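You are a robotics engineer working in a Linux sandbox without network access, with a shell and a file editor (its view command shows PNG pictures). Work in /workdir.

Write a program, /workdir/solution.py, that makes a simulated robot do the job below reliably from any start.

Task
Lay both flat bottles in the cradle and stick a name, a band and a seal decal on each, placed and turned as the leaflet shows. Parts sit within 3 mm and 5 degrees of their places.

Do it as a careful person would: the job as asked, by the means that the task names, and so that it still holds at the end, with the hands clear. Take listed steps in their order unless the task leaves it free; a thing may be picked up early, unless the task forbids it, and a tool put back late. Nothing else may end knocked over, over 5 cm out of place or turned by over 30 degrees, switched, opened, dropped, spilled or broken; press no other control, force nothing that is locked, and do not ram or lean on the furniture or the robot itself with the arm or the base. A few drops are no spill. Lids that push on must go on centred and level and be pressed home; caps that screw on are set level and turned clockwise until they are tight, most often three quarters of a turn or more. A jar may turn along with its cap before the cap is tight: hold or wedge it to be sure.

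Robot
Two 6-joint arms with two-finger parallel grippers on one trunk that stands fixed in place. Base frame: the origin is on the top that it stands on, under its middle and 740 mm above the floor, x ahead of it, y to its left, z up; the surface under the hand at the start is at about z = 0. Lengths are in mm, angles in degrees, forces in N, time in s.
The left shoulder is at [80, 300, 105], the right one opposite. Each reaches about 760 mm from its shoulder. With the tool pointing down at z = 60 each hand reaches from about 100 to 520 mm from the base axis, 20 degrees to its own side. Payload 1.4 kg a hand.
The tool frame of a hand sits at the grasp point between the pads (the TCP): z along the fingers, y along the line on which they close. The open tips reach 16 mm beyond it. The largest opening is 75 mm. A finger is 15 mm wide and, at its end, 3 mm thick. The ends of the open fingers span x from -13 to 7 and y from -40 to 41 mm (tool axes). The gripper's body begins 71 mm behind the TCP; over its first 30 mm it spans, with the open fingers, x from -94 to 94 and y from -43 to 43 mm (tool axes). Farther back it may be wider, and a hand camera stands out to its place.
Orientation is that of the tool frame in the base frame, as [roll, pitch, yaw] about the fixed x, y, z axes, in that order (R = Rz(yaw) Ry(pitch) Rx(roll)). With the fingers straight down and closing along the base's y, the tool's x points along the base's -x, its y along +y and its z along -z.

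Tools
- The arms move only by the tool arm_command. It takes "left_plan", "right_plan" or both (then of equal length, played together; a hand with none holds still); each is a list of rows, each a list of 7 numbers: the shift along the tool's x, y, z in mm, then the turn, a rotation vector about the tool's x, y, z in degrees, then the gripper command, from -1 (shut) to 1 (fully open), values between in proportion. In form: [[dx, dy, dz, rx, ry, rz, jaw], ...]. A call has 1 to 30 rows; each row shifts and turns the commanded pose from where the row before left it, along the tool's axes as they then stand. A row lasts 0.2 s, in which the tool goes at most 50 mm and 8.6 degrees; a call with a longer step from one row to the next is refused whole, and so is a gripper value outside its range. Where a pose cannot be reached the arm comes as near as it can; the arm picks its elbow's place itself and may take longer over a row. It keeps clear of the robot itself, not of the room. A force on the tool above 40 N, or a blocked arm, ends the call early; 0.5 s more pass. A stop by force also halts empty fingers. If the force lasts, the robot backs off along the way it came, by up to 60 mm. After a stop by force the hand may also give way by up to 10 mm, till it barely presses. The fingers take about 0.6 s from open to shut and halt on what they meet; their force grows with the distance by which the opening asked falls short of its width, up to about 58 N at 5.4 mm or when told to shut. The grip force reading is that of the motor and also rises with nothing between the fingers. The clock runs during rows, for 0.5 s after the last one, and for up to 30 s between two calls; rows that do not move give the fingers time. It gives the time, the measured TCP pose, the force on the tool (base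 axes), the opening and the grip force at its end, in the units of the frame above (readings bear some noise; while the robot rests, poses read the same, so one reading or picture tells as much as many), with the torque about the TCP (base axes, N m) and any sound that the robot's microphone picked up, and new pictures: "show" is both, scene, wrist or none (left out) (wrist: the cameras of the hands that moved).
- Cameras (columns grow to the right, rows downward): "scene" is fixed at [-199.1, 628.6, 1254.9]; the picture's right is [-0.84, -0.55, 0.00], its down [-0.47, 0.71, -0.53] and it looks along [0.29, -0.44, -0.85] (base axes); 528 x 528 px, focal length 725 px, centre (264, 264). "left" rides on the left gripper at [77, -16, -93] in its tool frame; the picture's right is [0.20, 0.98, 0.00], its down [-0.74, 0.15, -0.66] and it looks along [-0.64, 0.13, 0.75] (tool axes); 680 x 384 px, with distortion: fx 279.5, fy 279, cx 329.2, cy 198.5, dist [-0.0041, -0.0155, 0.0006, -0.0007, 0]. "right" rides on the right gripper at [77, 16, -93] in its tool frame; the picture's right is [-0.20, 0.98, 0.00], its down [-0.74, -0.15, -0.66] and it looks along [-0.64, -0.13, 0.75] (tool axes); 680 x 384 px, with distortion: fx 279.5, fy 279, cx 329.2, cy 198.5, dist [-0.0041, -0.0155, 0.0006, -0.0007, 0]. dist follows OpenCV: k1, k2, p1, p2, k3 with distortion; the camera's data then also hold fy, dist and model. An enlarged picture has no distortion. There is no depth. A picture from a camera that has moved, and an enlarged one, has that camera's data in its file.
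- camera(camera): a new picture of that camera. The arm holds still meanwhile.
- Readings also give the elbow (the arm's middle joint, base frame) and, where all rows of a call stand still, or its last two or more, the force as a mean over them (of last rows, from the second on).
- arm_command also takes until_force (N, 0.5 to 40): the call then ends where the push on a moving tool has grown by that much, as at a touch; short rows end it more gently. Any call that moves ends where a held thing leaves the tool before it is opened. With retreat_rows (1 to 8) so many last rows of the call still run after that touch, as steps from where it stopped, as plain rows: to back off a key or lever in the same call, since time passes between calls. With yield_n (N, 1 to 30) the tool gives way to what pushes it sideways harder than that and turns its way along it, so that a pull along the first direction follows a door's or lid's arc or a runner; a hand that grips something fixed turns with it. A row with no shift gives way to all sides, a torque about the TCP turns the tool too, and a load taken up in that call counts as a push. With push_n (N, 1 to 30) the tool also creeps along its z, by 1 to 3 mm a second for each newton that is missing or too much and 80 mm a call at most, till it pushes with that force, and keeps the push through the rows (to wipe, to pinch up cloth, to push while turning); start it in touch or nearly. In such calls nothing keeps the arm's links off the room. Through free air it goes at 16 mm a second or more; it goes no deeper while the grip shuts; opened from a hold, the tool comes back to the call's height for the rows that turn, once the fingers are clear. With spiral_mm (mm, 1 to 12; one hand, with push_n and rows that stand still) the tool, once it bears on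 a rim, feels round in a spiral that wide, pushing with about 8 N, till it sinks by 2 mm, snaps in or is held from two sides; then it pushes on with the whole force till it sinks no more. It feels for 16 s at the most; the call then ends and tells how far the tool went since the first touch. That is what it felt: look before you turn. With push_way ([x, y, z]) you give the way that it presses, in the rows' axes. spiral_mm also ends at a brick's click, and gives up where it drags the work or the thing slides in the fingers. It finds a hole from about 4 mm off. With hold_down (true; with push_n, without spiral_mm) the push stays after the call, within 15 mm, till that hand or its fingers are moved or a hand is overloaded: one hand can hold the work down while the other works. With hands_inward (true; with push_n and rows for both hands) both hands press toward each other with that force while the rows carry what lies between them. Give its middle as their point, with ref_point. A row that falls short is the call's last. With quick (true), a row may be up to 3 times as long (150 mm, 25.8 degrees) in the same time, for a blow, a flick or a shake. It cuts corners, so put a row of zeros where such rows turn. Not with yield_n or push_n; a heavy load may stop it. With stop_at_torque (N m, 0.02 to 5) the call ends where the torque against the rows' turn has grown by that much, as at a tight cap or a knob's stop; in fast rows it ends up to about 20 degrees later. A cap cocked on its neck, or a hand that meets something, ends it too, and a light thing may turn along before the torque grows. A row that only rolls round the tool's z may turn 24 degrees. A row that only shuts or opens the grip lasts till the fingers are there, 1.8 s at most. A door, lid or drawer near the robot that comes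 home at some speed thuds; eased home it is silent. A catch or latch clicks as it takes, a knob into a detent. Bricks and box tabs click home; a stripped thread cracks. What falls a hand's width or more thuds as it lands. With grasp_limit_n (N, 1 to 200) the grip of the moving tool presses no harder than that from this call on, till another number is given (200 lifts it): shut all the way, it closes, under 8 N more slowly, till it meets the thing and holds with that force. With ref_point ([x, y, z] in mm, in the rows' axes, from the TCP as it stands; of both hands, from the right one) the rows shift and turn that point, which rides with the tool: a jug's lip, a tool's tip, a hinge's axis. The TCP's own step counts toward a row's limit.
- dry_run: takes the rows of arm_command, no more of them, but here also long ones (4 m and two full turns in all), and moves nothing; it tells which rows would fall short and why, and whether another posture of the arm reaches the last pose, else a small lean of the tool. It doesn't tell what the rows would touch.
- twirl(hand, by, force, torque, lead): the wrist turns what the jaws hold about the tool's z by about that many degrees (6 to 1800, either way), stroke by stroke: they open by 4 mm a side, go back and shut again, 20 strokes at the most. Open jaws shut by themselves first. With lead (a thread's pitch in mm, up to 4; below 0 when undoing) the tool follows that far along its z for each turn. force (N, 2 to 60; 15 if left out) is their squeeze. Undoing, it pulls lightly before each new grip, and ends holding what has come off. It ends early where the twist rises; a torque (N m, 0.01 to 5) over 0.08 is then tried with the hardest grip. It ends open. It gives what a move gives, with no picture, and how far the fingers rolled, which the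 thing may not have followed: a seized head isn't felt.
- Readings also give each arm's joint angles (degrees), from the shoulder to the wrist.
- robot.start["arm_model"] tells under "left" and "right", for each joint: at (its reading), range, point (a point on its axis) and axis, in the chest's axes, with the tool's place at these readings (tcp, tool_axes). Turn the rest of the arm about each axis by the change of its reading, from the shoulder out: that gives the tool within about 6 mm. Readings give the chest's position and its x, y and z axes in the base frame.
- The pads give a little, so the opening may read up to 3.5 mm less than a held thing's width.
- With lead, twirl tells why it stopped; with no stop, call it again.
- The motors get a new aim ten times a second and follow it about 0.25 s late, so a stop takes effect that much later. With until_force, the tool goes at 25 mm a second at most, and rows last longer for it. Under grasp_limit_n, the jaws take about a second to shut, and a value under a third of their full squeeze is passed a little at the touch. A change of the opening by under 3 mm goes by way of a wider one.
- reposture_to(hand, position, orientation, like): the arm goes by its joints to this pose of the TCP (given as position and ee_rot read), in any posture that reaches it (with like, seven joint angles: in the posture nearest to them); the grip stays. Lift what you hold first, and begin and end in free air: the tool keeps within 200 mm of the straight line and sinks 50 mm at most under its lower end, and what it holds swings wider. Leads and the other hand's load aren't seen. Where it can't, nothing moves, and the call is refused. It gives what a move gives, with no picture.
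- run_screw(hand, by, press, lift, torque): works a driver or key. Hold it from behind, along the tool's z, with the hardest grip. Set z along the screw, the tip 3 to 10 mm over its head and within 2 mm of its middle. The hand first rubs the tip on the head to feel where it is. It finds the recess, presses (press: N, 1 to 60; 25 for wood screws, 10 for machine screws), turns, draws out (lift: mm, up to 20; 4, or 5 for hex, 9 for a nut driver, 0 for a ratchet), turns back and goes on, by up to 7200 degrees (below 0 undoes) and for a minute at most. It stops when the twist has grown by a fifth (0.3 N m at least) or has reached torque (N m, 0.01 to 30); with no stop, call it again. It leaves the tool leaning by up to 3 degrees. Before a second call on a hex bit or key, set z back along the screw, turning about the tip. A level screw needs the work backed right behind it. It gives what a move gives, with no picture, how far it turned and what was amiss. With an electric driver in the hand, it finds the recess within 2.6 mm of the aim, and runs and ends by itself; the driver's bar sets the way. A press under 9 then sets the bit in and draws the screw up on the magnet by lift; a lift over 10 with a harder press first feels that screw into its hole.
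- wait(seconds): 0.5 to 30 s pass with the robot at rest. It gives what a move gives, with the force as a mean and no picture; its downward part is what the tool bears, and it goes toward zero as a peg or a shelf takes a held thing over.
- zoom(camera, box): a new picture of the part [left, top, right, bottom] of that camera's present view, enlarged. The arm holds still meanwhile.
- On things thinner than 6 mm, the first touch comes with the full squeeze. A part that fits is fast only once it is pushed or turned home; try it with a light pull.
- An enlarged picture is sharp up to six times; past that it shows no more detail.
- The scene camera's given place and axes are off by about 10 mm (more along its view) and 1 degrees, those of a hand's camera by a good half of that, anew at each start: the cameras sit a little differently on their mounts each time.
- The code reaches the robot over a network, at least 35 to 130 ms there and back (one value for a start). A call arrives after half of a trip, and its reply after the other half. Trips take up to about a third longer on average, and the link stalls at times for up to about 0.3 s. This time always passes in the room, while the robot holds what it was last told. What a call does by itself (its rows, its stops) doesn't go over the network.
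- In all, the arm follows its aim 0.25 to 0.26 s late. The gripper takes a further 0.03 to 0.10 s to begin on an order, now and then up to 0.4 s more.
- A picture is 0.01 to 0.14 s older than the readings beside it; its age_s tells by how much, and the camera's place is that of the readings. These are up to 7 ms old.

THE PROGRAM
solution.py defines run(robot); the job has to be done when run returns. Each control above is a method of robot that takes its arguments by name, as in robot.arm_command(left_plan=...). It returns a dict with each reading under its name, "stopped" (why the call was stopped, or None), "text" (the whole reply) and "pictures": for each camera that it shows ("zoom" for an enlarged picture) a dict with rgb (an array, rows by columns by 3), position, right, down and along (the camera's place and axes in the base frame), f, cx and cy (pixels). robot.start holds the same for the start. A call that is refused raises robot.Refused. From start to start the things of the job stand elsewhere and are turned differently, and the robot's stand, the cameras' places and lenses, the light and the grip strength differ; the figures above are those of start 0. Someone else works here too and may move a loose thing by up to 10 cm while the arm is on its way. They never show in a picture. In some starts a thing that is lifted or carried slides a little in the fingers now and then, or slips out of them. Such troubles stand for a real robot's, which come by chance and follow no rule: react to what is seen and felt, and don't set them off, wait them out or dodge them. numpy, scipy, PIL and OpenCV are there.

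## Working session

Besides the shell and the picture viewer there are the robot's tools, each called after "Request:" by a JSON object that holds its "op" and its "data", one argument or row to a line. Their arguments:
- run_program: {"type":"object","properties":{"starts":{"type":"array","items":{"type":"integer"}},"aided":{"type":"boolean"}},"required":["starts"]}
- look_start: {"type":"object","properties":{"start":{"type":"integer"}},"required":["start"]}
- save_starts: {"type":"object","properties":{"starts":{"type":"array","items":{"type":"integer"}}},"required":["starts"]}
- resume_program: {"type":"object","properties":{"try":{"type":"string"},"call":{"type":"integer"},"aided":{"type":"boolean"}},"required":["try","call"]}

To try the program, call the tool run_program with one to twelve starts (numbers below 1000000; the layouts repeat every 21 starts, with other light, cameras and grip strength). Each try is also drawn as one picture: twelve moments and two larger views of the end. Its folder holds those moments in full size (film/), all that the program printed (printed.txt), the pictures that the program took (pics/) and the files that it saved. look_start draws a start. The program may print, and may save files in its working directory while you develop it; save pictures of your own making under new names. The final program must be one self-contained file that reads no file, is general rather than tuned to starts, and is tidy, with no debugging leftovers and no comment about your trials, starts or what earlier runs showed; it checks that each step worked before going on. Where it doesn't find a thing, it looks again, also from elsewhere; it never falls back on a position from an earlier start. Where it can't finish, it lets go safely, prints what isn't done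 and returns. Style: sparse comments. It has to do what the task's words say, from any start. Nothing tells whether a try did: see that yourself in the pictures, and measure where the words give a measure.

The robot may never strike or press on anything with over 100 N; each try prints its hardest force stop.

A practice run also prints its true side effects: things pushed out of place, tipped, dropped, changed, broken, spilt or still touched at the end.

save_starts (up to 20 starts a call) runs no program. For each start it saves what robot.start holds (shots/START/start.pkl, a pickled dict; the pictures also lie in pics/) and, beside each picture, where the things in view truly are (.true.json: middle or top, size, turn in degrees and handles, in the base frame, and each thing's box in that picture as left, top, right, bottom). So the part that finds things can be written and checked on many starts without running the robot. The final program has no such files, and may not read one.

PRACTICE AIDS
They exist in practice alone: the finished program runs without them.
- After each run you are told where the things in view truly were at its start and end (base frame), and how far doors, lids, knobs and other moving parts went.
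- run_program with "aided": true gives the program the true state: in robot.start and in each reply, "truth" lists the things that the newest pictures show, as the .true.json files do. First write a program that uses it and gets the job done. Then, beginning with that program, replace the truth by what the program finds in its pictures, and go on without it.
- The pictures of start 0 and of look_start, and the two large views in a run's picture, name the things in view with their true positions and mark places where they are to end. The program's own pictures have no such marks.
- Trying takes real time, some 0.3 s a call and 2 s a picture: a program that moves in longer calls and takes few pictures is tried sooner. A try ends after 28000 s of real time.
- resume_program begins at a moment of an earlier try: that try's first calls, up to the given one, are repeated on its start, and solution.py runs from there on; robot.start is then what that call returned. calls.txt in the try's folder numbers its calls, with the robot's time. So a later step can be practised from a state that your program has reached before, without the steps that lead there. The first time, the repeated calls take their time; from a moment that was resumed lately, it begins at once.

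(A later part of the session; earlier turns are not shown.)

Request:
{"op": "run_program", "data": {
  "starts": [4],
  "aided": true
}}

```text
start 4: the program ran to its end; ended at 55 s after 506 calls; force stops 0; side effects: none; picture: runs/012_start4/film.png
truly, at the start (base frame, mm): flat red bottle middle [314.0, 345.0, 17.0], turned -78.0 degrees; band decal middle [194.0, 223.0, 75.0], turned -4.0 degrees; name decal middle [197.0, 182.0, 75.0], turned -94.0 degrees; blue seal decal middle [187.0, 138.0, 75.0], turned -4.0 degrees; flat red bottle middle [270.0, -455.0, 17.0], turned -71.0 degrees; band decal middle [266.0, -183.0, 75.0], turned -7.0 degrees; name decal middle [267.0, -225.0, 75.0], turned -97.0 degrees; green seal decal middle [255.0, -269.0, 75.0], turned -7.0 degrees; decal feeder middle [299.0, -232.0, 38.0], turned -97.0 degrees; name decal carton middle [560.0, -390.0, 35.0], turned -87.0 degrees; decal feeder middle [229.0, 176.0, 38.0], turned -94.0 degrees; leaflet middle [512.0, -58.0, 133.0], turned -87.0 degrees; decal squeegee middle [315.0, -60.0, 30.0], turned -90.0 degrees; seal decal carton middle [550.0, -565.0, 35.0], turned -95.0 degrees
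truly, at the end (base frame, mm): flat red bottle middle [314.0, 345.0, 17.0], turned -78.0 degrees; band decal middle [194.0, 223.0, 75.0], turned -4.0 degrees; name decal middle [197.0, 182.0, 75.0], turned -94.0 degrees; blue seal decal middle [187.0, 138.0, 75.0], turned -4.0 degrees; flat red bottle middle [270.0, -455.0, 17.0], turned -71.0 degrees; band decal middle [266.0, -183.0, 75.0], turned -7.0 degrees; name decal middle [267.0, -225.0, 75.0], turned -97.0 degrees; decal feeder middle [229.0, 176.0, 38.0], turned -94.0 degrees; decal squeegee middle [315.0, -60.0, 30.0], turned -90.0 degrees; decal feeder middle [299.0, -232.0, 38.0], turned -97.0 degrees; leaflet middle [512.0, -58.0, 133.0], turned -87.0 degrees
 clear posture reaches the last pose from here; it does with the tool turned by [9.0, 21.0, -20.0] degrees about the base axes) -0.5
None every row is in reach None
28  the arm would meet the robot's body; short by 4.0 mm and 1.0 degrees; no clear posture reaches the last pose from here; it does with the tool turned by [-5.0, 14.0, -1.0] degrees about the base axes) -9.3
28 right hand would fall short: row 29, 30 (row 29: the arm would meet the robot's body; short by 4.0 mm and 2.0 degrees; no clear posture reaches the last pose from here) -10.3
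None every row is in reach None
16  fall short: row 17, 18, 19, 20, 21, 22, 23, 24, 25, 26, 27, 28, 29, 30 (row 17: the arm would meet the robot's body; short by 3.0 mm and 2.0 degrees; no clear posture reaches the last pose from here) -0.2
26 : the arm would meet the robot's body; short by 6.0 mm and 1.0 degrees; no clear posture reaches the last pose from here; it does with the tool turned by [-14.0, 5.0, 0.0] degrees about the base axes) -20.6
25 : the arm would meet the robot's body; short by 7.0 mm and 1.0 degrees; no clear posture reaches the last pose from here; it does with the tool turned by [-3.0, 29.0, 5.0] degrees about the base axes) 2.9
24  25: the arm would meet the other arm; short by 6.0 mm and 2.0 degrees; no clear posture reaches the last pose from here; it does with the tool turned by [-14.0, 1.0, 6.0] degrees about the base axes) -19.2
13 14: the arm would meet the other arm; short by 8.0 mm and 1.0 degrees; no clear posture reaches the last pose from here; it does with the tool turned by [-7.0, -13.0, 1.0] degrees about the base axes) -12.1
19  20: the arm would meet the other arm; short by 3.0 mm and 1.0 degrees; no clear posture reaches the last pose from here; it does with the tool turned by [-13.0, 7.0, 1.0] degrees about the base axes) -8.8
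None every row is in reach None
15 16: the arm would meet the other arm; short by 6.0 mm and 1.0 degrees; no clear posture reaches the last pose from here; it does with the tool turned by [-2.0, -15.0, 3.0] degrees about the base axes) -23.9
23 24: the arm would meet the other arm; short by 5.0 mm and 2.0 degrees; no clear posture reaches the last pose from here; it does with the tool turned by [-14.0, 3.0, -3.0] degrees about the base axes) -6.6
12 13: the arm would meet the other arm; short by 4.0 mm and 1.0 degrees; no clear posture reaches the last pose from here; it does with the tool turned by [-3.0, -15.0, 0.0] degrees about the base axes) -8.2
```

```bash
cd /workdir && ls dev tmp runs | head -100 && cat dev/kin.py dev/room.py
```

```text
dev:
arm0.py
belief.py
cam.py
edge.py
kin.py
layouts.py
load.py
rig1.py
room.py
things.py

runs:
002_start1
003_start8
004_start3
005_start18
006_start11
007_start11
008_start11
008_start4
009_start11
010_start4
011_start4
012_start4

tmp:
008_start11_fit.pkl
a.png
b.png
exp.py
exp_pinch.py
geo.py
geo2.py
grid.py
km.py
m0.png
m1.png
m2.png
m3.png
mont.py
t1.py
t2.py
t3.py
t4.py
t5.py
import math
import time

import cv2
import numpy as np
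from scipy.optimize import least_squares
from scipy.spatial.transform import Rotation

SIDE = {"left": 1, "right": -1}
OTHER = {"left": "right", "right": "left"}
LIMITS = np.array([[-148, 148], [-88, 118], [2, 175], [-88, 88], [2, 178], [-118, 118]], float)
WRIST_TO_TCP = np.array([44.0, 0.0, 166.3])


def rot(axis, deg):
    c, s = math.cos(math.radians(deg)), math.sin(math.radians(deg))
    if axis == "x":
        return np.array([[1, 0, 0], [0, c, -s], [0, s, c]])
    if axis == "y":
        return np.array([[c, 0, s], [0, 1, 0], [-s, 0, c]])
    return np.array([[c, -s, 0], [s, c, 0], [0, 0, 1]])


def pose(R=None, p=(0, 0, 0)):
    T = np.eye(4)
    if R is not None:
        T[:3, :3] = R
    T[:3, 3] = p
    return T


def flat_pose(x, y, yaw, z=0.0):
    return pose(rot("z", yaw), (x, y, z))


def inv(T):
    return pose(T[:3, :3].T, -T[:3, :3].T @ T[:3, 3])


def apply(T, pts):
    return np.asarray(pts, float) @ T[:3, :3].T + T[:3, 3]


def twist(v):
    """Pose from a shift (mm) and a rotation vector (degrees)."""
    return pose(cv2.Rodrigues(np.radians(np.asarray(v[3:6], float)))[0], v[:3])


def untwist(T):
    return np.r_[T[:3, 3], np.degrees(Rotation.from_matrix(T[:3, :3]).as_rotvec())]


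def yaw_of(T):
    return math.degrees(math.atan2(T[1, 0], T[0, 0]))


def wrap(deg):
    return (deg + 180.0) % 360.0 - 180.0


def link_frames(hand, q):
    """Frames after each joint, and the tool frame."""
    s = SIDE[hand]
    T1 = pose(rot("z", -s * q[0]), (60, 300 * s, 105))
    T2 = T1 @ pose(rot("y", q[1]), (20, 0, 0))
    T3 = T2 @ pose(rot("y", q[2]), (0, 0, 264))
    T4 = T3 @ pose(rot("y", q[3]), (-60, 0, 245))
    T5 = T4 @ pose(rot("x", s * (90 - q[4])), (0, 0, 74))
    T6 = T5 @ pose(rot("z", -s * q[5]))
    return [T1, T2, T3, T4, T5, T6, T6 @ pose(None, WRIST_TO_TCP)]


def forward(hand, q):
    return link_frames(hand, q)[-1]


def inverse(hand, T):
    """Joint angles with the elbow up, or None where the wrist is out of reach."""
    s = SIDE[hand]
    w = T[:3, 3] - T[:3, :3] @ WRIST_TO_TCP - (60, 300 * s, 105)
    az = math.degrees(math.atan2(w[1], w[0]))
    M = rot("z", -az) @ T[:3, :3]
    side = math.degrees(math.asin(np.clip(-M[1, 2], -1, 1)))
    pitch = math.degrees(math.atan2(M[0, 2], M[2, 2]))
    pitch = (pitch + 30) % 360 - 30
    roll = math.degrees(math.atan2(M[1, 0], M[1, 1]))
    r = math.hypot(w[0], w[1]) - 20 - 74 * math.sin(math.radians(pitch))
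    z = w[2] - 74 * math.cos(math.radians(pitch))
    a, b, d = 264.0, math.hypot(60, 245), math.hypot(r, z)
    if not abs(a - b) + 1 < d < a + b - 1:
        return None
    q2 = math.degrees(math.atan2(r, z) - math.acos((a * a + d * d - b * b) / (2 * a * d)))
    q3 = math.degrees(math.acos((d * d - a * a - b * b) / (2 * a * b)) + math.atan2(60, 245))
    return np.array([-s * az, q2, q3, pitch - q2 - q3, 90 - s * side, -s * roll])


def joint_room(q):
    return -99.0 if q is None else float(min((q - LIMITS[:, 0]).min(), (LIMITS[:, 1] - q).min()))


# ---------------------------------------------------------------- clearance and paths

LINK_BALLS = [  # frame index, centre, radius
    (0, (0, 0, -65), 45), (0, (12, 0, -5), 50),
    (1, (0, 0, 55), 38), (1, (0, 0, 100), 34), (1, (0, 0, 145), 34), (1, (0, 0, 190), 36), (1, (0, 0, 230), 42),
    (2, (0, 0, 0), 48), (2, (-45, 0, 45), 42), (2, (-60, 0, 95), 30), (2, (-60, 0, 140), 28),
    (2, (-60, 0, 185), 30), (3, (0, 0, 0), 42), (3, (-35, 0, 40), 26), (3, (-58, 0, 74), 34),
    (3, (-82, 0, 74), 33), (5, (0, 0, 0), 34), (5, (0, 0, 32), 31), (5, (0, 0, 60), 31),
]
BODY_BALLS = [((x, y, -80), 15) for x in (-78, -52, -27, -3) for y in (-30, 0, 30)] + [
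    ((-78, 0, -103), 16), ((5, 0, -120), 9), ((30, 0, -114), 9), ((55, 0, -108), 12), ((84, 0, -100), 27)]
BLADE_BALLS = [((1, 1.5, 11), 6), ((-1, 2, 1), 8), ((-3, 3, -11), 10), ((-3, 5, -26), 10), ((-18, 5, -26), 10),
               ((-3, 8, -43), 11), ((-28, 8, -43), 13), ((-3, 10, -60), 12), ((-28, 10, -60), 13),
               ((-52, 10, -58), 13), ((-75, 10, -64), 11)]
MAST = np.array([(0, 0, 10, 52), (0, 0, 55, 42)] + [(-0.36 * (z - 70), 0, z, 27) for z in range(90, 560, 30)], float)
N_LINK = len(LINK_BALLS)
N_TIP = 6  # the last balls are the ends of the two fingers
_link_frame = np.array([b[0] for b in LINK_BALLS])
_link_point = np.array([b[1] for b in LINK_BALLS], float)


def hand_balls(gap):
    blades = [((c[0], s * (c[1] + gap / 2), c[2]), r) for c, r in BLADE_BALLS[::-1] for s in (1, -1)]
    return np.array([(*c, r) for c, r in BODY_BALLS + blades], float)


def arm_balls(hand, q, tool):
    F = np.array(link_frames(hand, q))
    G = F[_link_frame]
    links = np.einsum("nij,nj->ni", G[:, :3, :3], _link_point) + G[:, :3, 3]
    return np.c_[np.r_[links, apply(F[-1], tool[:, :3])], np.r_[[b[2] for b in LINK_BALLS], tool[:, 3]]]


def ball_gaps(a, b):
    d = np.sqrt(((a[:, None, :3] - b[None, :, :3]) ** 2).sum(2))
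    return (d - a[:, 3:] - b[:, 3]).min(1)


class Space:
    """Free space of one arm: boxes (pose, half sizes), the mast, the table and the other arm."""

    def __init__(self, hand, boxes, other, tool, near=None):
        self.hand, self.tool, self.near = hand, tool, near
        self.into = np.array([inv(T) for T, _ in boxes])
        self.half = np.array([h for _, h in boxes], float)
        self.fixed = MAST if other is None else np.r_[MAST, other]

    def gaps(self, q):
        b = arm_balls(self.hand, q, self.tool)
        m = b[2:]
        local = np.einsum("kij,nj->kni", self.into[:, :3, :3], m[:, :3]) + self.into[:, None, :3, 3]
        out = np.abs(local) - self.half[:, None]
        d = np.linalg.norm(np.maximum(out, 0), axis=2) + np.minimum(out.max(2), 0)
        room = np.minimum(d.min(0), m[:, 2]) - m[:, 3]
        robot = ball_gaps(m, self.fixed)
        robot[11:] = np.minimum(robot[11:], ball_gaps(b[13:], b[:7]))
        robot[N_LINK - 2:] = np.minimum(robot[N_LINK - 2:], ball_gaps(b[N_LINK:], b[7:11]))
        return room, robot

    def clearance(self, q, tips=True):
        if joint_room(q) < 1.5:
            return -99.0
        room, robot = self.gaps(q)
        return float(min(room.min() if tips else room[:-N_TIP].min(), robot.min() + 6))

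    def line_free(self, a, b, need):
        n = int(np.abs((b - a) * (1, 1, 1, 0.7, 0.5, 0.4)).max() / 1.6) + 1
        order = sorted(range(1, n + 1), key=lambda k: -(k & -k))
        return all(self.clearance(a + (b - a) * k / n) >= need(a + (b - a) * k / n) for k in order)

    def path(self, start, goal, margin=18.0):
        """Joint path by two growing trees; the margin is relaxed close to tight ends."""
        ends = [(q, min(self.clearance(q), margin) - 1.5) for q in (start, goal)]

        def need(q):
            return min([margin] + [c + 0.8 * max(np.abs(q - e).max() - 3, 0) for e, c in ends])

        if self.line_free(start, goal, need):
            return [start, goal]
        rng = np.random.default_rng(1)
        low = np.maximum(np.minimum(start, goal) - (35, 45, 35, 50, 40, 50), LIMITS[:, 0] + 4)
        high = np.minimum(np.maximum(start, goal) + (35, 15, 25, 25, 40, 50), LIMITS[:, 1] - 4)
        trees = [([start], [-1]), ([goal], [-1])]

        def grow(tree, target, reach):
            nodes, parents = tree
            i = int(np.argmin(np.linalg.norm(np.array(nodes) - target, axis=1)))
            step = target - nodes[i]
            new = nodes[i] + step * min(1.0, reach / (np.linalg.norm(step) + 1e-9))
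            if not self.line_free(nodes[i], new, need):
                return False
            nodes.append(new)
            parents.append(i)
            return True

        def chain(tree):
            i, out = len(tree[0]) - 1, []
            while i >= 0:
                out.append(tree[0][i])
                i = tree[1][i]
            return out

        for k in range(900):
            a, b = trees[k % 2], trees[1 - k % 2]
            if grow(a, rng.uniform(low, high), rng.choice((12, 30, 60))) and grow(b, a[0][-1], 1e3):
                way = chain(trees[0])[::-1] + chain(trees[1])[1:]
                break
        else:
            return None
        for _ in range(25):
            if len(way) < 3:
                break
            i, j = sorted(rng.choice(len(way) - 1, 2, replace=False))
            a, b = (way[n] + (way[n + 1] - way[n]) * rng.choice((0, rng.random(), 1)) for n in (i, j))
            if self.line_free(a, b, need):
                way = way[:i + 1] + [a, b] + way[j + 1:]
                way = [q for n, q in enumerate(way) if n == 0 or np.abs(q - way[n - 1]).max() > 1e-6]
        return way


def box(T, low, high):
    low, high = np.array(low, float), np.array(high, float)
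    return T @ pose(None, (low + high) / 2), (high - low) / 2
```

```bash
cd /workdir && cat dev/cam.py dev/edge.py dev/things.py dev/belief.py
```

```text
# ---------------------------------------------------------------- pictures

class View:
    """A picture with its lens; `told` is the camera's pose as the robot reports it."""

    def __init__(self, pic, stance=None):
        self.rgb = np.asarray(pic["rgb"])
        self.f = np.array([pic["f"], pic.get("fy", pic["f"])], float)
        self.c = np.array([pic["cx"], pic["cy"]], float) - 0.5
        self.dist = np.array(pic["dist"], float) if pic.get("dist") is not None else np.zeros(5)
        u, _, vt = np.linalg.svd(np.c_[pic["right"], pic["down"], pic["along"]])
        self.told = pose(u @ vt, pic["position"])
        self.size = np.array(self.rgb.shape[1::-1])
        self.stance, self.maps, self.mask, self.spacing = stance, {}, None, 4.0

    def pixel(self, P):
        """Pixels of points given in the camera's frame."""
        xy = P[..., :2] / np.maximum(P[..., 2:], 1e-3)
        if self.dist.any():
            k1, k2, p1, p2, k3 = self.dist
            x, y = xy[..., 0], xy[..., 1]
            r2 = np.minimum(x * x + y * y, 2.6)
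            k = 1 + r2 * (k1 + r2 * (k2 + r2 * k3))
            xy = np.stack([x * k + 2 * p1 * x * y + p2 * (r2 + 2 * x * x),
                           y * k + p1 * (r2 + 2 * y * y) + 2 * p2 * x * y], -1)
        return xy * self.f + self.c

    def rays(self, uv):
        K = np.array([[self.f[0], 0, self.c[0]], [0, self.f[1], self.c[1]], [0, 0, 1]])
        xy = cv2.undistortPoints(np.asarray(uv, float).reshape(-1, 1, 2), K, self.dist).reshape(-1, 2)
        return np.c_[xy, np.ones(len(xy))]

    def inside(self, uv, edge=1):
        return ((uv >= edge) & (uv <= self.size - 1 - edge)).all(-1)


def sample(img, uv):
    uv = np.asarray(uv, np.float32)
    flat = uv.reshape(-1, 2)
    pad = -len(flat) % 1000
    grid = np.pad(flat, ((0, pad), (0, 0))).reshape(-1, 1000, 2)
    out = cv2.remap(img, grid, None, cv2.INTER_LINEAR, borderMode=cv2.BORDER_REPLICATE)
    return out.reshape(-1, *img.shape[2:])[:len(flat)].reshape(*uv.shape[:-1], *img.shape[2:])


def colour_map(view, name):
    """A picture in which things of the named colour are high."""
    if name not in view.maps:
        r, g, b = np.moveaxis(view.rgb.astype(np.float32), 2, 0)
        view.maps[name] = cv2.GaussianBlur({
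            "blue": lambda: b - 0.5 * (r + g),
            "red": lambda: r - 0.5 * (g + b),
            "warm": lambda: r - b,
            "green": lambda: g,
            "white": lambda: np.minimum(np.minimum(r, g), b),
            "dark": lambda: -(r + g + b) / 3,
        }[name](), (0, 0), 0.6)
    return view.maps[name]


def block(x0, x1, y0, y1, z0, z1=None):
    zs = (z0,) if z1 is None else (z0, z1)
    return np.array([(x, y, z) for z in zs for x, y in ((x0, y0), (x1, y0), (x1, y1), (x0, y1))], float)


def outline(view, C, corners, spacing=4.0):
    """Points on the silhouette of a convex solid: corner pairs, fractions and outward normals in the picture."""
    P = apply(C, corners)
    if P[:, 2].min() < 8:
        return None
    xy = P[:, :2] / P[:, 2:]
    hull = cv2.convexHull(xy.astype(np.float32), returnPoints=False).ravel()
    i, j = hull, np.roll(hull, -1)
    run = np.r_[0, np.cumsum(np.linalg.norm(xy[j] - xy[i], axis=1) * view.f[0])]
    at = np.arange(spacing / 2, run[-1], max(spacing, run[-1] / 400))
    if len(at) < 3:
        return None
    k = np.searchsorted(run, at) - 1
    i, j, s = i[k], j[k], (at - run[k]) / (run[k + 1] - run[k])
    t = s * P[i, 2] / (s * P[i, 2] + (1 - s) * P[j, 2])
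    Q = P[i] + (P[j] - P[i]) * t[:, None]
    uv = view.pixel(Q)
    d = view.pixel(Q + (P[j] - P[i]) * 1e-3) - uv
    normal = np.c_[d[:, 1], -d[:, 0]] / (np.linalg.norm(d, axis=1)[:, None] + 1e-12)
    keep = view.inside(uv, 3) & ((Q[:, :2] ** 2).sum(1) < 2.4 * Q[:, 2] ** 2)
    return i[keep], j[keep], t[keep], normal[keep]


def hidden(eye, points, boxes, grow=0.0):
    """Which points lie behind one of the boxes, seen from the eye."""
    out = np.zeros(len(points), bool)
    for T, half in boxes:
        a = (eye - T[:3, 3]) @ T[:3, :3]
        d = (points - T[:3, 3]) @ T[:3, :3] - a
        d = np.where(np.abs(d) < 1e-9, 1e-9, d)
        t0, t1 = (-half - grow - a) / d, (half + grow - a) / d
        enter, leave = np.minimum(t0, t1).max(1), np.maximum(t0, t1).min(1)
        out |= (enter < leave) & (leave > 0) & (enter < 1 - 1.5 / np.linalg.norm(d, axis=1))
    return out


def find_edges(img, uv, normal, reach, least):
    """Offsets along the normals to where the picture falls most steeply, with how steeply."""
    steps = np.arange(-reach - 2, reach + 2.01, 0.5)
    along = np.c_[-normal[:, 1], normal[:, 0]]
    line = uv[:, None] + normal[:, None] * steps[None, :, None]
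    profile = sum(sample(img, line + along[:, None] * k) for k in (-1, 0, 1)) / 3
    fall = (profile[:, :-4] - profile[:, 4:] + profile[:, 1:-3] - profile[:, 3:-1]) / 1.5
    steps = steps[2:-2]
    peak = (fall[:, 1:-1] >= fall[:, :-2]) & (fall[:, 1:-1] >= fall[:, 2:])
    k = np.argmax(fall[:, 1:-1] * peak * np.exp(-0.7 * (steps[1:-1] / reach) ** 2), axis=1) + 1
    n = np.arange(len(uv))
    a, b, c = fall[n, k - 1], fall[n, k], fall[n, k + 1]
    offset = steps[k] + 0.25 * np.clip((a - c) / np.minimum(a - 2 * b + c, -1e-6), -1, 1)
    return offset, np.where(peak[n, k - 1] & (b > least), b, 0.0)


BLADE = np.array([(7, 0, 16), (7, 3, 16), (-6, 0, 16), (-6, 3, 16), (8, 0, -66), (8, 19, -66), (-60, 0, -50),
                  (-88, 0, -66), (-88, 19, -66)], float)


def finger_mask(view, mount, gap, pad=3.0):
    """Where the hand's own fingers and rail stand in its picture."""
    mask = np.zeros(view.rgb.shape[:2], np.uint8)
    parts = [(BLADE + (0, gap / 2, 0)) * (1, s, 1) for s in (1, -1)]
    for corners in parts + [block(-90, 10, -gap / 2 - 22, gap / 2 + 22, -80, -62)]:
        P = apply(inv(mount), corners)
        uv = P[:, :2] / np.maximum(P[:, 2:], 5) * view.f + view.c
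        cv2.fillConvexPoly(mask, cv2.convexHull(np.clip(uv, -9000, 9000).astype(np.int32)), 1)
    size = 2 * int(pad * view.f[0] / 130) + 1
    return cv2.dilate(mask, np.ones((size, size), np.uint8)).astype(np.float32)


# ---------------------------------------------------------------- the things of the job (mm, in their own frames)

BED_Y, BED_Z, FEEDER_Z, FEEDER_EDGE = 68.0, 24.0, 75.3, -40.7
# decal: length along the feeder's x, width, centre on the feeder, centre along the bottle, turn on the bottle
DECALS = {"name": (60.0, 22.0, (-32.5, 3.0), -21.0, 0.0), "band": (44.0, 22.0, (-38.5, 44.0), -67.0, -90.0),
          "seal": (38.0, 32.0, (-38.5, -42.0), 30.0, -90.0)}


def decal_shape(kind):
    a, b = DECALS[kind][0] / 2, DECALS[kind][1] / 2
    return np.array([(a, 0, 0), (0, b, 0), (-a, 0, 0), (0, -b, 0)]) if kind == "seal" else block(-a, a, -b, b, 0)


def cradle_solids():
    beds = [("cradle", block(-82.4, 51.6, s * BED_Y - 29.2, s * BED_Y + 29.2, 18, BED_Z), "blue", 10) for s in (1, -1)]
    return beds + [("cradle", block(-96, 92.2, -112.1, 112.1, 0, 4), "dark", 12)]


def feeder_solids(hand, kinds):
    key = ("feeder", hand)
    return [(key, block(FEEDER_EDGE, 38.6, -64, 64, 75), "white", 25)] + [
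        (key, decal_shape(k) + (*DECALS[k][2], FEEDER_Z), "warm", 20) for k in kinds]


# ---------------------------------------------------------------- where things and hands truly are

MASSES = [(1, (0, 0, 130), 1.3), (2, (-50, 0, 125), 1.0), (3, (-40, 0, 60), 0.45), (4, (0, 0, 0), 0.4),
          (5, (5, 0, 85), 0.7)]


def gravity_torque(hand, q):
    F, s = link_frames(hand, q), SIDE[hand]
    axes = [-s * F[0][:3, 2], F[1][:3, 1], F[2][:3, 1], F[3][:3, 1], -s * F[4][:3, 0], -s * F[5][:3, 2]]
    torque = np.zeros(6)
    for k, centre, mass in MASSES:
        p = apply(F[k], centre)
        for j in range(k + 1):
            d = p - F[j][:3, 3]
            torque[j] += 0.00981 * mass * (d[0] * axes[j][1] - d[1] * axes[j][0])
    return torque


class Stance:
    """An arm as its motors read it; `lag` is command less reading."""

    def __init__(self, hand, q, lag=np.zeros(6), gap=75.0):
        self.hand, self.q, self.gap = hand, q, gap
        self.load, self.push = gravity_torque(hand, q), np.tanh(lag / 0.2)


class Belief:
    """Kalman filter over the arms' errors, the cameras' mounts and the places of things."""

    def __init__(self, mounts):
        self.mounts, self.at, self.level = mounts, {}, {}
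        self.x, self.P = np.zeros(0), np.zeros((0, 0))
        for h in SIDE:
            self.set((h, "base"), (4, 4, 4, 0.9, 0.9, 0.9))
            self.set((h, "joint"), (1.2, 0.8, 1.0, 1.3, 1.3, 1.3))
            self.set((h, "sag"), (0.01, 0.06, 0.08, 0.3, 0.4, 0.4), (0, 0.06, 0.05, 0.4, 0.4, 0.4))
            self.set((h, "play"), (0.06,) * 6, (-0.14, -0.05, -0.04, -0.06, -0.05, -0.07))
            self.set((h, "mount"), (3.5, 3.5, 5, 0.6, 0.6, 0.6))
            self.set((h, "now"), (0.1,) * 6)
        self.set("scene", (10, 10, 22, 1, 1, 1))

    def set(self, key, sigma, value=0.0):
        if key not in self.at:
            n = len(self.x)
            self.at[key] = np.arange(n, n + len(sigma))
            self.x, self.P = np.pad(self.x, (0, len(sigma))), np.pad(self.P, (0, len(sigma)))
        i = self.at[key]
        self.x[i], self.P[i], self.P[:, i] = value, 0, 0
        self.P[i, i] = np.square(sigma)

    def loosen(self, key, sigma):
        i = self.at[key]
        self.P[i, i] += np.square(sigma)

    def moved(self, hand, degrees):
        """The part of an arm's error that no model covers fades as the arm moves."""
        i, keep = self.at[hand, "now"], math.exp(-degrees / 25) * 0.9
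        self.x[i] *= keep
        self.P[i] *= keep
        self.P[:, i] *= keep
        self.P[i, i] += 0.1 ** 2 * (1 - keep ** 2)

    def base(self, hand, x):
        foot = pose(None, (60, 300 * SIDE[hand], 0))
        return foot @ twist(x[self.at[hand, "base"]]) @ inv(foot)

    def bias(self, st, x):
        part = {k: x[self.at[st.hand, k]] for k in ("joint", "sag", "play", "now")}
        return part["joint"] + part["now"] + part["sag"] * st.load + part["play"] * st.push

    def tool(self, st, x=None):
        x = self.x if x is None else x
        return self.base(st.hand, x) @ forward(st.hand, st.q + self.bias(st, x))

    def joints(self, hand, T):
        """Readings at which the tool is truly at T."""
        q = inverse(hand, inv(self.base(hand, self.x)) @ T)
        return None if q is None else q - self.bias(Stance(hand, q), self.x)

    def mount(self, hand, x=None):
        return self.mounts[hand] @ twist((self.x if x is None else x)[self.at[hand, "mount"]])

    def camera(self, view, x=None):
        x = self.x if x is None else x
        if view.stance is None:
            return view.told @ twist(x[self.at["scene"]])
        return self.tool(view.stance, x) @ self.mount(view.stance.hand, x)

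    def thing(self, key, x=None):
        return flat_pose(*(self.x if x is None else x)[self.at[key]], self.level.get(key, 0.0))

    def camera_states(self, view):
        if view.stance is None:
            return self.at["scene"]
        return np.concatenate([self.at[view.stance.hand, k] for k in ("base", "joint", "sag", "play", "mount", "now")])

    def seen_from(self, view, key, x):
        return inv(self.camera(view, x)) @ self.thing(key, x)

    def slope(self, view, key):
        """How a thing's pose in the camera's frame changes with the state."""
        J = np.zeros((6, len(self.x)))
        back = inv(self.seen_from(view, key, self.x))
        for i in np.r_[self.camera_states(view), self.at[key]]:
            x = self.x.copy()
            x[i] += 0.01
            D = self.seen_from(view, key, x) @ back
            J[:, i] = np.r_[D[:3, 3], D[2, 1], D[0, 2], D[1, 0]] / 0.01
        return J

    def observe(self, view, x, solids, boxes, reach):
        """Edge points of the solids near where state x puts them."""
        C, found, tried = self.camera(view, x), [], 0
        for key, corners, colour, least in solids:
            T = self.thing(key, x)
            o = outline(view, inv(C) @ T, corners, view.spacing)
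            if o is None or not len(o[0]):
                continue
            i, j, t, normal = o
            p = corners[i] + (corners[j] - corners[i]) * t[:, None]
            uv = view.pixel(apply(inv(C) @ T, p))
            ok = ~hidden(C[:3, 3], apply(T, p), boxes(key, colour, x))
            if view.mask is not None:
                ok &= sample(view.mask, uv) < 0.5
            if not ok.any():
                continue
            offset, steep = find_edges(colour_map(view, colour), uv[ok], normal[ok], reach, least)
            good = steep > 0
            tried += ok.sum()
            found.append((key, p[ok][good], normal[ok][good], (uv[ok] + normal[ok] * offset[:, None])[good], ok.sum()))
        return found

    def misfit(self, view, x, found, slopes):
        C, rs, Js = inv(self.camera(view, x)), [np.zeros(0)], [np.zeros((0, len(x)))]
        for key, p, normal, uv, _ in found:
            Q = apply(C @ self.thing(key, x), p)
            g = np.c_[normal, -(normal * Q[:, :2]).sum(1) / Q[:, 2]] * view.f[0] / Q[:, 2:]
            rs.append(((view.pixel(Q) - uv) * normal).sum(1))
            Js.append(np.c_[g, np.cross(Q, g)] @ slopes[key])
        return np.concatenate(rs), np.concatenate(Js)

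    def fit(self, view, solids, boxes, reach, x=None, slopes=None):
        slopes = slopes or {k: self.slope(view, k) for k in {s[0] for s in solids}}
        info, x = np.linalg.inv(self.P), (self.x if x is None else x).copy()
        while True:
            found = self.observe(view, x, solids, boxes, reach)
            for scale in (reach / 2.5, reach / 4, reach / 5):
                r, J = self.misfit(view, x, found, slopes)
                w = 1 / (1 + (r / scale) ** 2) ** 1.5 / (2.5 * scale) ** 2
                H = info + J.T @ (J * w[:, None])
                x -= np.linalg.solve(H, J.T @ (w * r) + info @ (x - self.x))
            if reach <= 2.5:
                break
            reach = max(2.5, reach * 0.6)
        r, _ = self.misfit(view, x, found, slopes)
        hits, k = {}, 0
        for key, p, _, _, tried in found:
            hits[key] = hits.get(key, 0) + np.array([(np.abs(r[k:k + len(p)]) < 1.0).sum(), tried])
            k += len(p)
        return x, np.linalg.inv(H), hits, (x - self.x) @ info @ (x - self.x), found, r
```

```bash
cd /workdir && cat dev/rig1.py tmp/exp_pinch.py; cat dev/layouts.py; cat tmp/exp.py
```

```text
def read_pose(r, hand):
    return pose(Rotation.from_euler("xyz", r[hand + "_ee_rot"], degrees=True).as_matrix(), r[hand + "_position"])


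def read_q(r, hand):
    q = np.delete(np.array(r[hand + "_joint angles"], float), 2)
    other = inverse(hand, read_pose(r, hand))
    return q if other is None or np.abs(other - q).max() > 0.5 else (q + other) / 2


def pinch_rotation(heading, pitch, skew, flip):
    R = rot("z", heading) @ rot("y", pitch) @ np.array([[0, 0, 1], [1, 0, 0], [0, 1, 0.0]]) @ rot("y", skew)
    return R @ rot("z", 180) if flip else R


TIP = np.array([0.5, 0, 16.0])
MOUNT_R = {}
for h_, s_ in SIDE.items():
    u_, _, vt_ = np.linalg.svd(np.array([[0.2026 * s_, -0.7385, -0.6432], [0.9793, 0.1526 * s_, 0.1332 * s_], [0, -0.6568, 0.7541]]))
    MOUNT_R[h_] = pose(u_ @ vt_, (77.4, -16 * s_, -92.5))


class Rig:
    def __init__(self, robot, state=None):
        self.robot, self.r = robot, robot.start
        self.cmd = {h: read_pose(self.r, h) for h in SIDE}
        self.gap = {h: self.r[h + "_finger_gap"] for h in SIDE}
        self.belief = Belief(MOUNT_R)
        self.leaflet = None
        self.left_on = {h: ["name", "band", "seal"] for h in SIDE}
        self.log = []

    def q(self, h):
        return read_q(self.r, h)

    def stance(self, h):
        return Stance(h, self.q(h), inverse(h, self.cmd[h]) - self.q(h), self.r[h + "_finger_gap"])

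    def tool(self, h):
        return self.belief.tool(self.stance(h))

    def boxes(self):
        T = self.belief.thing
        B = [box(T("cradle"), (-96, -112, 0), (92, 112, 44)), box(T("cradle"), (138, -60, 0), (162, 60, 56)),
             box(np.eye(4), (490, -700, 0), (700, 700, 72))]
        for h in SIDE:
            B.append(box(T(("feeder", h)), (-61, -66, 72), (41, 66, 76)))
            B.append(box(T(("feeder", h)), (-41, -66, 0), (41, 66, 76)))
            B.append(box(T(("bottle", h)), (-87, -29, 0), (87, 29, 34)))
        B.append(box(self.leaflet @ pose(rot("y", 27), (-96, 0, 0)), (0, -210, -20), (100, 210, 300)))
        return B

    def screens(self, key, colour, x):
        T, B = self.belief.thing, [box(np.eye(4), (-45, -45, 0), (45, 45, 90))]
        for h in SIDE:
            B.append(box(T(("feeder", h), x), (-39, -64, 0), (39, 64, 74)))
            if colour != "warm":
                for k in self.left_on[h]:
                    a, b, (cx, cy) = DECALS[k][:3]
                    B.append(box(T(("feeder", h), x), (cx - a / 2 - 1, cy - b / 2 - 1, 77), (cx + a / 2 + 1, cy + b / 2 + 1, 77.5)))
        for s in (1, -1):
            for t in (1, -1):
                for c in (40, -72):
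                    B.append(box(T("cradle", x), (c - 8, 68 * s + 33 * t - 3, 0), (c + 8, 68 * s + 33 * t + 3, 40)))
            B.append(box(T("cradle", x), (-91, 68 * s - 22, 0), (-85, 68 * s + 22, 40)))
        return B

    def space(self, h, gap=None):
        o = OTHER[h]
        return Space(h, self.boxes(), arm_balls(o, self.q(o), hand_balls(self.gap[o])), hand_balls(self.gap[h] if gap is None else gap))

    def send(self, h, poses, gap=None, **kw):
        if gap is not None:
            self.gap[h] = gap
        rows, q0 = [], self.q(h)
        for T in poses:
            rows.append([*untwist(inv(self.cmd[h]) @ T), min(1.0, self.gap[h] / 37.5 - 1)])
            self.cmd[h] = T
        for k in range(0, len(rows), 30):
            self.r = self.robot.arm_command(**{h + "_plan": [[float(x) for x in r] for r in rows[k:k + 30]]}, **(kw if k + 30 >= len(rows) else {}))
            if self.r["stopped"]:
                print("STOPPED", self.r["stopped"])
                self.cmd[h] = read_pose(self.r, h)
                break
        self.belief.moved(h, np.abs(self.q(h) - q0).max())
        return self.r

    def aim(self, h, T):
        return forward(h, self.belief.joints(h, T))

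    def line(self, h, Ts, mm=20, deg=6, **kw):
        A, poses = self.cmd[h], []
        for T in (Ts if isinstance(Ts, list) else [Ts]):
            B = self.aim(h, T)
            v = untwist(inv(A) @ B)
            n = int(max(np.linalg.norm(v[:3]) / mm, np.linalg.norm(v[3:]) / deg)) + 1
            poses += [A @ twist(v * k / n) for k in range(1, n + 1)]
            A = B
        return self.send(h, poses, **kw)

    def settle(self, h, T, tol=0.8, tries=6, point=TIP):
        for n in range(tries):
            now = self.tool(h)
            miss = apply(T, point) - apply(now, point)
            if np.linalg.norm(miss) < tol:
                break
            want = pose(now[:3, :3], now[:3, 3] + miss)
            d = self.belief.joints(h, want) - self.belief.joints(h, now)
            q, cmd = self.q(h), inverse(h, self.cmd[h])
            lag = cmd - q
            band = np.array([0.25, 0.55, 0.45, 0.55, 0.35, 0.35])
            lead = np.where(d * lag > 0, np.maximum(np.abs(lag), band * 0.8), band * 0.8) * np.sign(d)
            self.send(h, [forward(h, np.where(np.abs(d) > 0.06, q + d + lead, cmd))] * 2)
        miss = apply(T, point) - apply(self.tool(h), point)
        print("  settle", n, miss.round(1))
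        return miss

    def travel(self, h, goal, **kw):
        start = inverse(h, self.cmd[h])
        way = self.space(h).path(start, goal)
        if way is None:
            raise RuntimeError("no path")
        poses = []
        for a, b in zip(way, way[1:]):
            n = int(np.abs(b - a).max() / 8) + 1
            while True:
                Ts = [forward(h, a + (b - a) * k / n) for k in range(n + 1)]
                v = np.array([untwist(inv(A) @ B) for A, B in zip(Ts, Ts[1:])])
                if np.linalg.norm(v[:, :3], axis=1).max() < 35 and np.linalg.norm(v[:, 3:], axis=1).max() < 8.2:
                    break
                n += 1
            poses += Ts[1:]
        return self.send(h, poses + poses[-1:], **kw)

    def shoot(self, h):
        v = View(self.robot.camera(camera=h)["pictures"][h], self.stance(h))
        v.mask = finger_mask(v, self.belief.mount(h), v.stance.gap, 5)
        return v

    def look(self, h, reach=8, solids=None):
        v = self.shoot(h)
        solids = solids or cradle_solids() + sum((feeder_solids(k, [d for d in self.left_on[k] if d != "seal"]) for k in SIDE), [])
        before = self.tool(h)
        x, P, hits, chi, found, r = self.belief.fit(v, solids, self.screens, reach)
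        self.belief.x, self.belief.P = x, P
        print("look", h, {k: a.tolist() for k, a in hits.items()}, round(chi, 1), (apply(self.tool(h), TIP) - apply(before, TIP)).round(1))
        return v

    def view_pose(self, h, target, dist, rng, clear=28, near=True):
        best, sp, q0 = None, self.space(h), self.q(h)
        for _ in range(600):
            R = rot("z", rng.uniform(-180, 180)) @ rot("y", 180 - rng.uniform(0, 50)) @ rot("z", rng.uniform(-180, 180))
            d = R @ MOUNT_R[h][:3, :3] @ np.array([0, -0.33, 0.94])
            if d[2] > -0.75:
                continue
            q = inverse(h, pose(R, target - d * dist - R @ MOUNT_R[h][:3, 3]))
            if joint_room(q) < 5:
                continue
            cost = np.abs(q - q0).max() + 60 * d[2] if near else rng.random()
            if (best is None or cost < best[0]) and sp.clearance(q) > clear:
                best = cost, q
        return best[1]

    def zoom(self, cam, P, half):
        if cam == "scene":
            v = View(self.scene)
        else:
            v = View(self.robot.start["pictures"][cam] if "pictures" in self.robot.start and cam in self.robot.start["pictures"] else self.pic0[cam], self.stance(cam))
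        Q = apply(inv(self.belief.camera(v)), P)
        u, w = v.pixel(Q)
        a = half * v.f[0] / Q[2]
        b = a * v.size[0] / v.size[1]
        return self.robot.zoom(camera=cam, box=[int(max(0, u - b)), int(max(0, w - a)), int(min(v.size[0], u + b)), int(min(v.size[1], w + a))])


def setup_truth(rig, truth):
    B = rig.belief
    y0 = [t for t in truth if t["name"] == "decal squeegee"][0]["centre"][1]
    B.set("cradle", (0.3, 0.3, 0.1), (165, y0, 0))
    for t in truth:
        h = "left" if t["centre"][1] > y0 else "right"
        v = (t["centre"][0], t["centre"][1], t["yaw"] + 90)
        if t["name"] == "decal feeder":
            B.set(("feeder", h), (0.4, 0.4, 0.4), v)
        if t["name"] == "flat red bottle":
            B.set(("bottle", h), (0.4, 0.4, 0.4), v)
        if t["name"] == "leaflet":
            rig.leaflet = flat_pose(*v)
    rig.scene = rig.robot.start["pictures"]["scene"]
    rig.pic0 = rig.robot.start["pictures"]


def save_state(rig, name):
    import pickle
    d = dict(rig.__dict__)
    d.pop("robot")
    d["belief"] = dict(rig.belief.__dict__)
    pickle.dump(d, open(name + ".pkl", "wb"))


def load_state(rig, path):
    import pickle
    d = pickle.load(open(path, "rb")) if isinstance(path, str) else pickle.loads(path)
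    rig.belief.__dict__.update(d.pop("belief"))
    rig.__dict__.update(d)


def watch(rig, h, target, direction, dist, clear=20, avoid=None):
    rng = np.random.default_rng(0)
    best, sp = None, rig.space(h)
    if avoid is not None:
        sp.fixed = np.r_[sp.fixed, avoid]
    direction = np.array(direction, float) / np.linalg.norm(direction)
    for _ in range(3000):
        d = direction + rng.normal(size=3) * 0.15
        d /= np.linalg.norm(d)
        a = MOUNT_R[h][:3, :3] @ np.array([rng.uniform(-0.5, 0.5), rng.uniform(-0.45, -0.3), 1])
        a /= np.linalg.norm(a)
        R = Rotation.from_rotvec(d * rng.uniform(-np.pi, np.pi)).as_matrix() @ Rotation.align_vectors([d], [a])[0].as_matrix()
        dd = dist * rng.uniform(0.9, 1.3)
        q = rig.belief.joints(h, pose(R, target - d * dd - R @ MOUNT_R[h][:3, 3]))
        if joint_room(q) < 5:
            continue
        cost = np.linalg.norm(d - direction) + dd / dist * 0.3
        if (best is None or cost < best[0]) and sp.clearance(q) > clear:
            best = cost, q
    return best[1]


def tip_pose(F, x, y, z, pitch, skew=0, flip=0):
    R = pinch_rotation(0, pitch, skew, flip)
    return F @ pose(R, np.array([x, y, z]) - R @ TIP)
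def run(robot):
    np.set_printoptions(precision=2,suppress=True,linewidth=170)
    rig=Rig(robot); load_state(rig,'/workdir/runs/010_start4/s1.pkl'); B=rig.belief
    h,o='left','right'
    F=B.thing(('feeder',h)); al=55
    P=lambda x,z,a=al: tip_pose(F,x,3,z,a)
    for T in (P(-75,95),P(-52,75)): print(B.joints(h,T),rig.space(h,20).clearance(B.joints(h,T),False))
    rig.send(h,[rig.cmd[h]],gap=22)
    rig.travel(h,B.joints(h,P(-78,95))); rig.look(h)
    tg=apply(F,(-45,3,85))
    rig.travel(o,watch(rig,o,tg,(0.1,1,-0.3),260)); rig.look(o)
    Z=lambda: rig.zoom(o,tg,38)
    rig.line(h,P(-72,76)); rig.settle(h,P(-72,76)); rig.look(h); Z()
    rig.line(h,P(-52,76),mm=5); rig.settle(h,P(-52,76)); Z(); rig.zoom(h,tg-(0,0,10),35)
    save_state(rig,'s2')
    rig.send(h,[rig.cmd[h]],gap=12); Z()
    r=rig.send(h,[rig.cmd[h]],gap=0); Z(); print(r['text'])
    for x,z in ((-49,83),(-42,93),(-32,105),(-25,120),(-25,140)):
        r=rig.line(h,P(x,z),mm=4); print(x,z,apply(inv(F)@rig.tool(h),TIP),r[h+'_ft_force'],r[h+'_finger_gap']); Z()
    rig.shoot(h)
    save_state(rig,'s3')
import json
import functools
@functools.cache
def layout(s):
    T={}
    for c in ['scene','left','right']:
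        for t in json.load(open(f'/workdir/shots/{s}/pics/000_{c}.true.json'))['things']:
            T[(t['name'],tuple(t['centre']))]=t
    L={'y0':{2:-60}.get(s)}
    for (n,c),t in T.items():
        if n=='decal squeegee': L['y0']=c[1]
    for (n,c),t in T.items():
        h='left' if c[1]>L['y0'] else 'right'
        if n=='decal feeder': L['feeder',h]=(c[0],c[1],t['yaw']+90)
        if n=='flat red bottle': L['bottle',h]=(c[0],c[1],t['yaw']+90)
        if n=='leaflet': L['leaflet']=(c[0],c[1],t['yaw']+90)
        for k in ('name','band','seal'):
            if n.endswith(k+' decal'): L[k,h]=c[:2]
    return L
def run(robot):
    import pickle,re
    np.set_printoptions(precision=2,suppress=True,linewidth=170)
    rig=Rig(robot); setup_truth(rig,robot.start['truth']); B=rig.belief
    rng=np.random.default_rng(1); out=[]
    def probe(h,qs):
        A=rig.cmd[h]; rows=[]
        for q in qs:
            T=forward(h,q); rows.append([float(x) for x in untwist(inv(A)@T)]+[rig.gap[h]/37.5-1]); A=T
        t=robot.dry_run(**{h+'_plan':rows})['text']
        m=re.search(r'\(row (\d+)',t)
        return (int(m.group(1))-1 if m else None),t
    def gaps(h,q,kind):
        o=OTHER[h]; b=arm_balls(h,q,hand_balls(rig.gap[h]))
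        if kind=='arm': return ball_gaps(b,arm_balls(o,rig.q(o),hand_balls(rig.gap[o]))).min()
        return min(ball_gaps(b[2:],MAST).min(),ball_gaps(b[13:],b[:7]).min(),ball_gaps(b[N_LINK:],b[7:11]).min())
    rig.send('left',[rig.cmd['left']],gap=15); rig.send('right',[rig.cmd['right']],gap=15)
    for h,kind,N in (('left','self',220),('right','self',120),('left','arm',160)):
        if kind=='arm': rig.travel('right',inverse('right',pose(rot('z',60)@rot('y',165),(200,-70,130))))
        rig.travel(h,np.array([35,-10,110,60,90,0.]))
        q0=inverse(h,rig.cmd[h]); n=0
        while n<N:
            R=rot('z',rng.uniform(-180,180))@rot('y',180-rng.uniform(0,60))@rot('z',rng.uniform(-180,180))
            p=(rng.uniform(20,300),SIDE[h]*rng.uniform(-120,400),rng.uniform(60,150))
            q=inverse(h,pose(R,p))
            if joint_room(q)<3 or not -35<gaps(h,q,kind)<-8: continue
            ts=np.linspace(0,1,41); g=np.array([min(gaps(h,q0+(q-q0)*t,k) for k in ('self','arm')) for t in ts])
            t0=ts[np.argmax(g<45)]
            if g[0]<45: t0=0.2
            ts=np.r_[np.linspace(0,t0,9)[1:],np.linspace(t0,1,23)[1:]]
            qs=[q0+(q-q0)*t for t in ts]
            k,t=probe(h,qs); n+=1
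            out.append((h,kind,qs,k,t,rig.q(OTHER[h])))
            if n<8: print(k,t[-200:],None if k is None else round(gaps(h,qs[k],kind),1))
    pickle.dump(out,open('dry.pkl','wb'))
```

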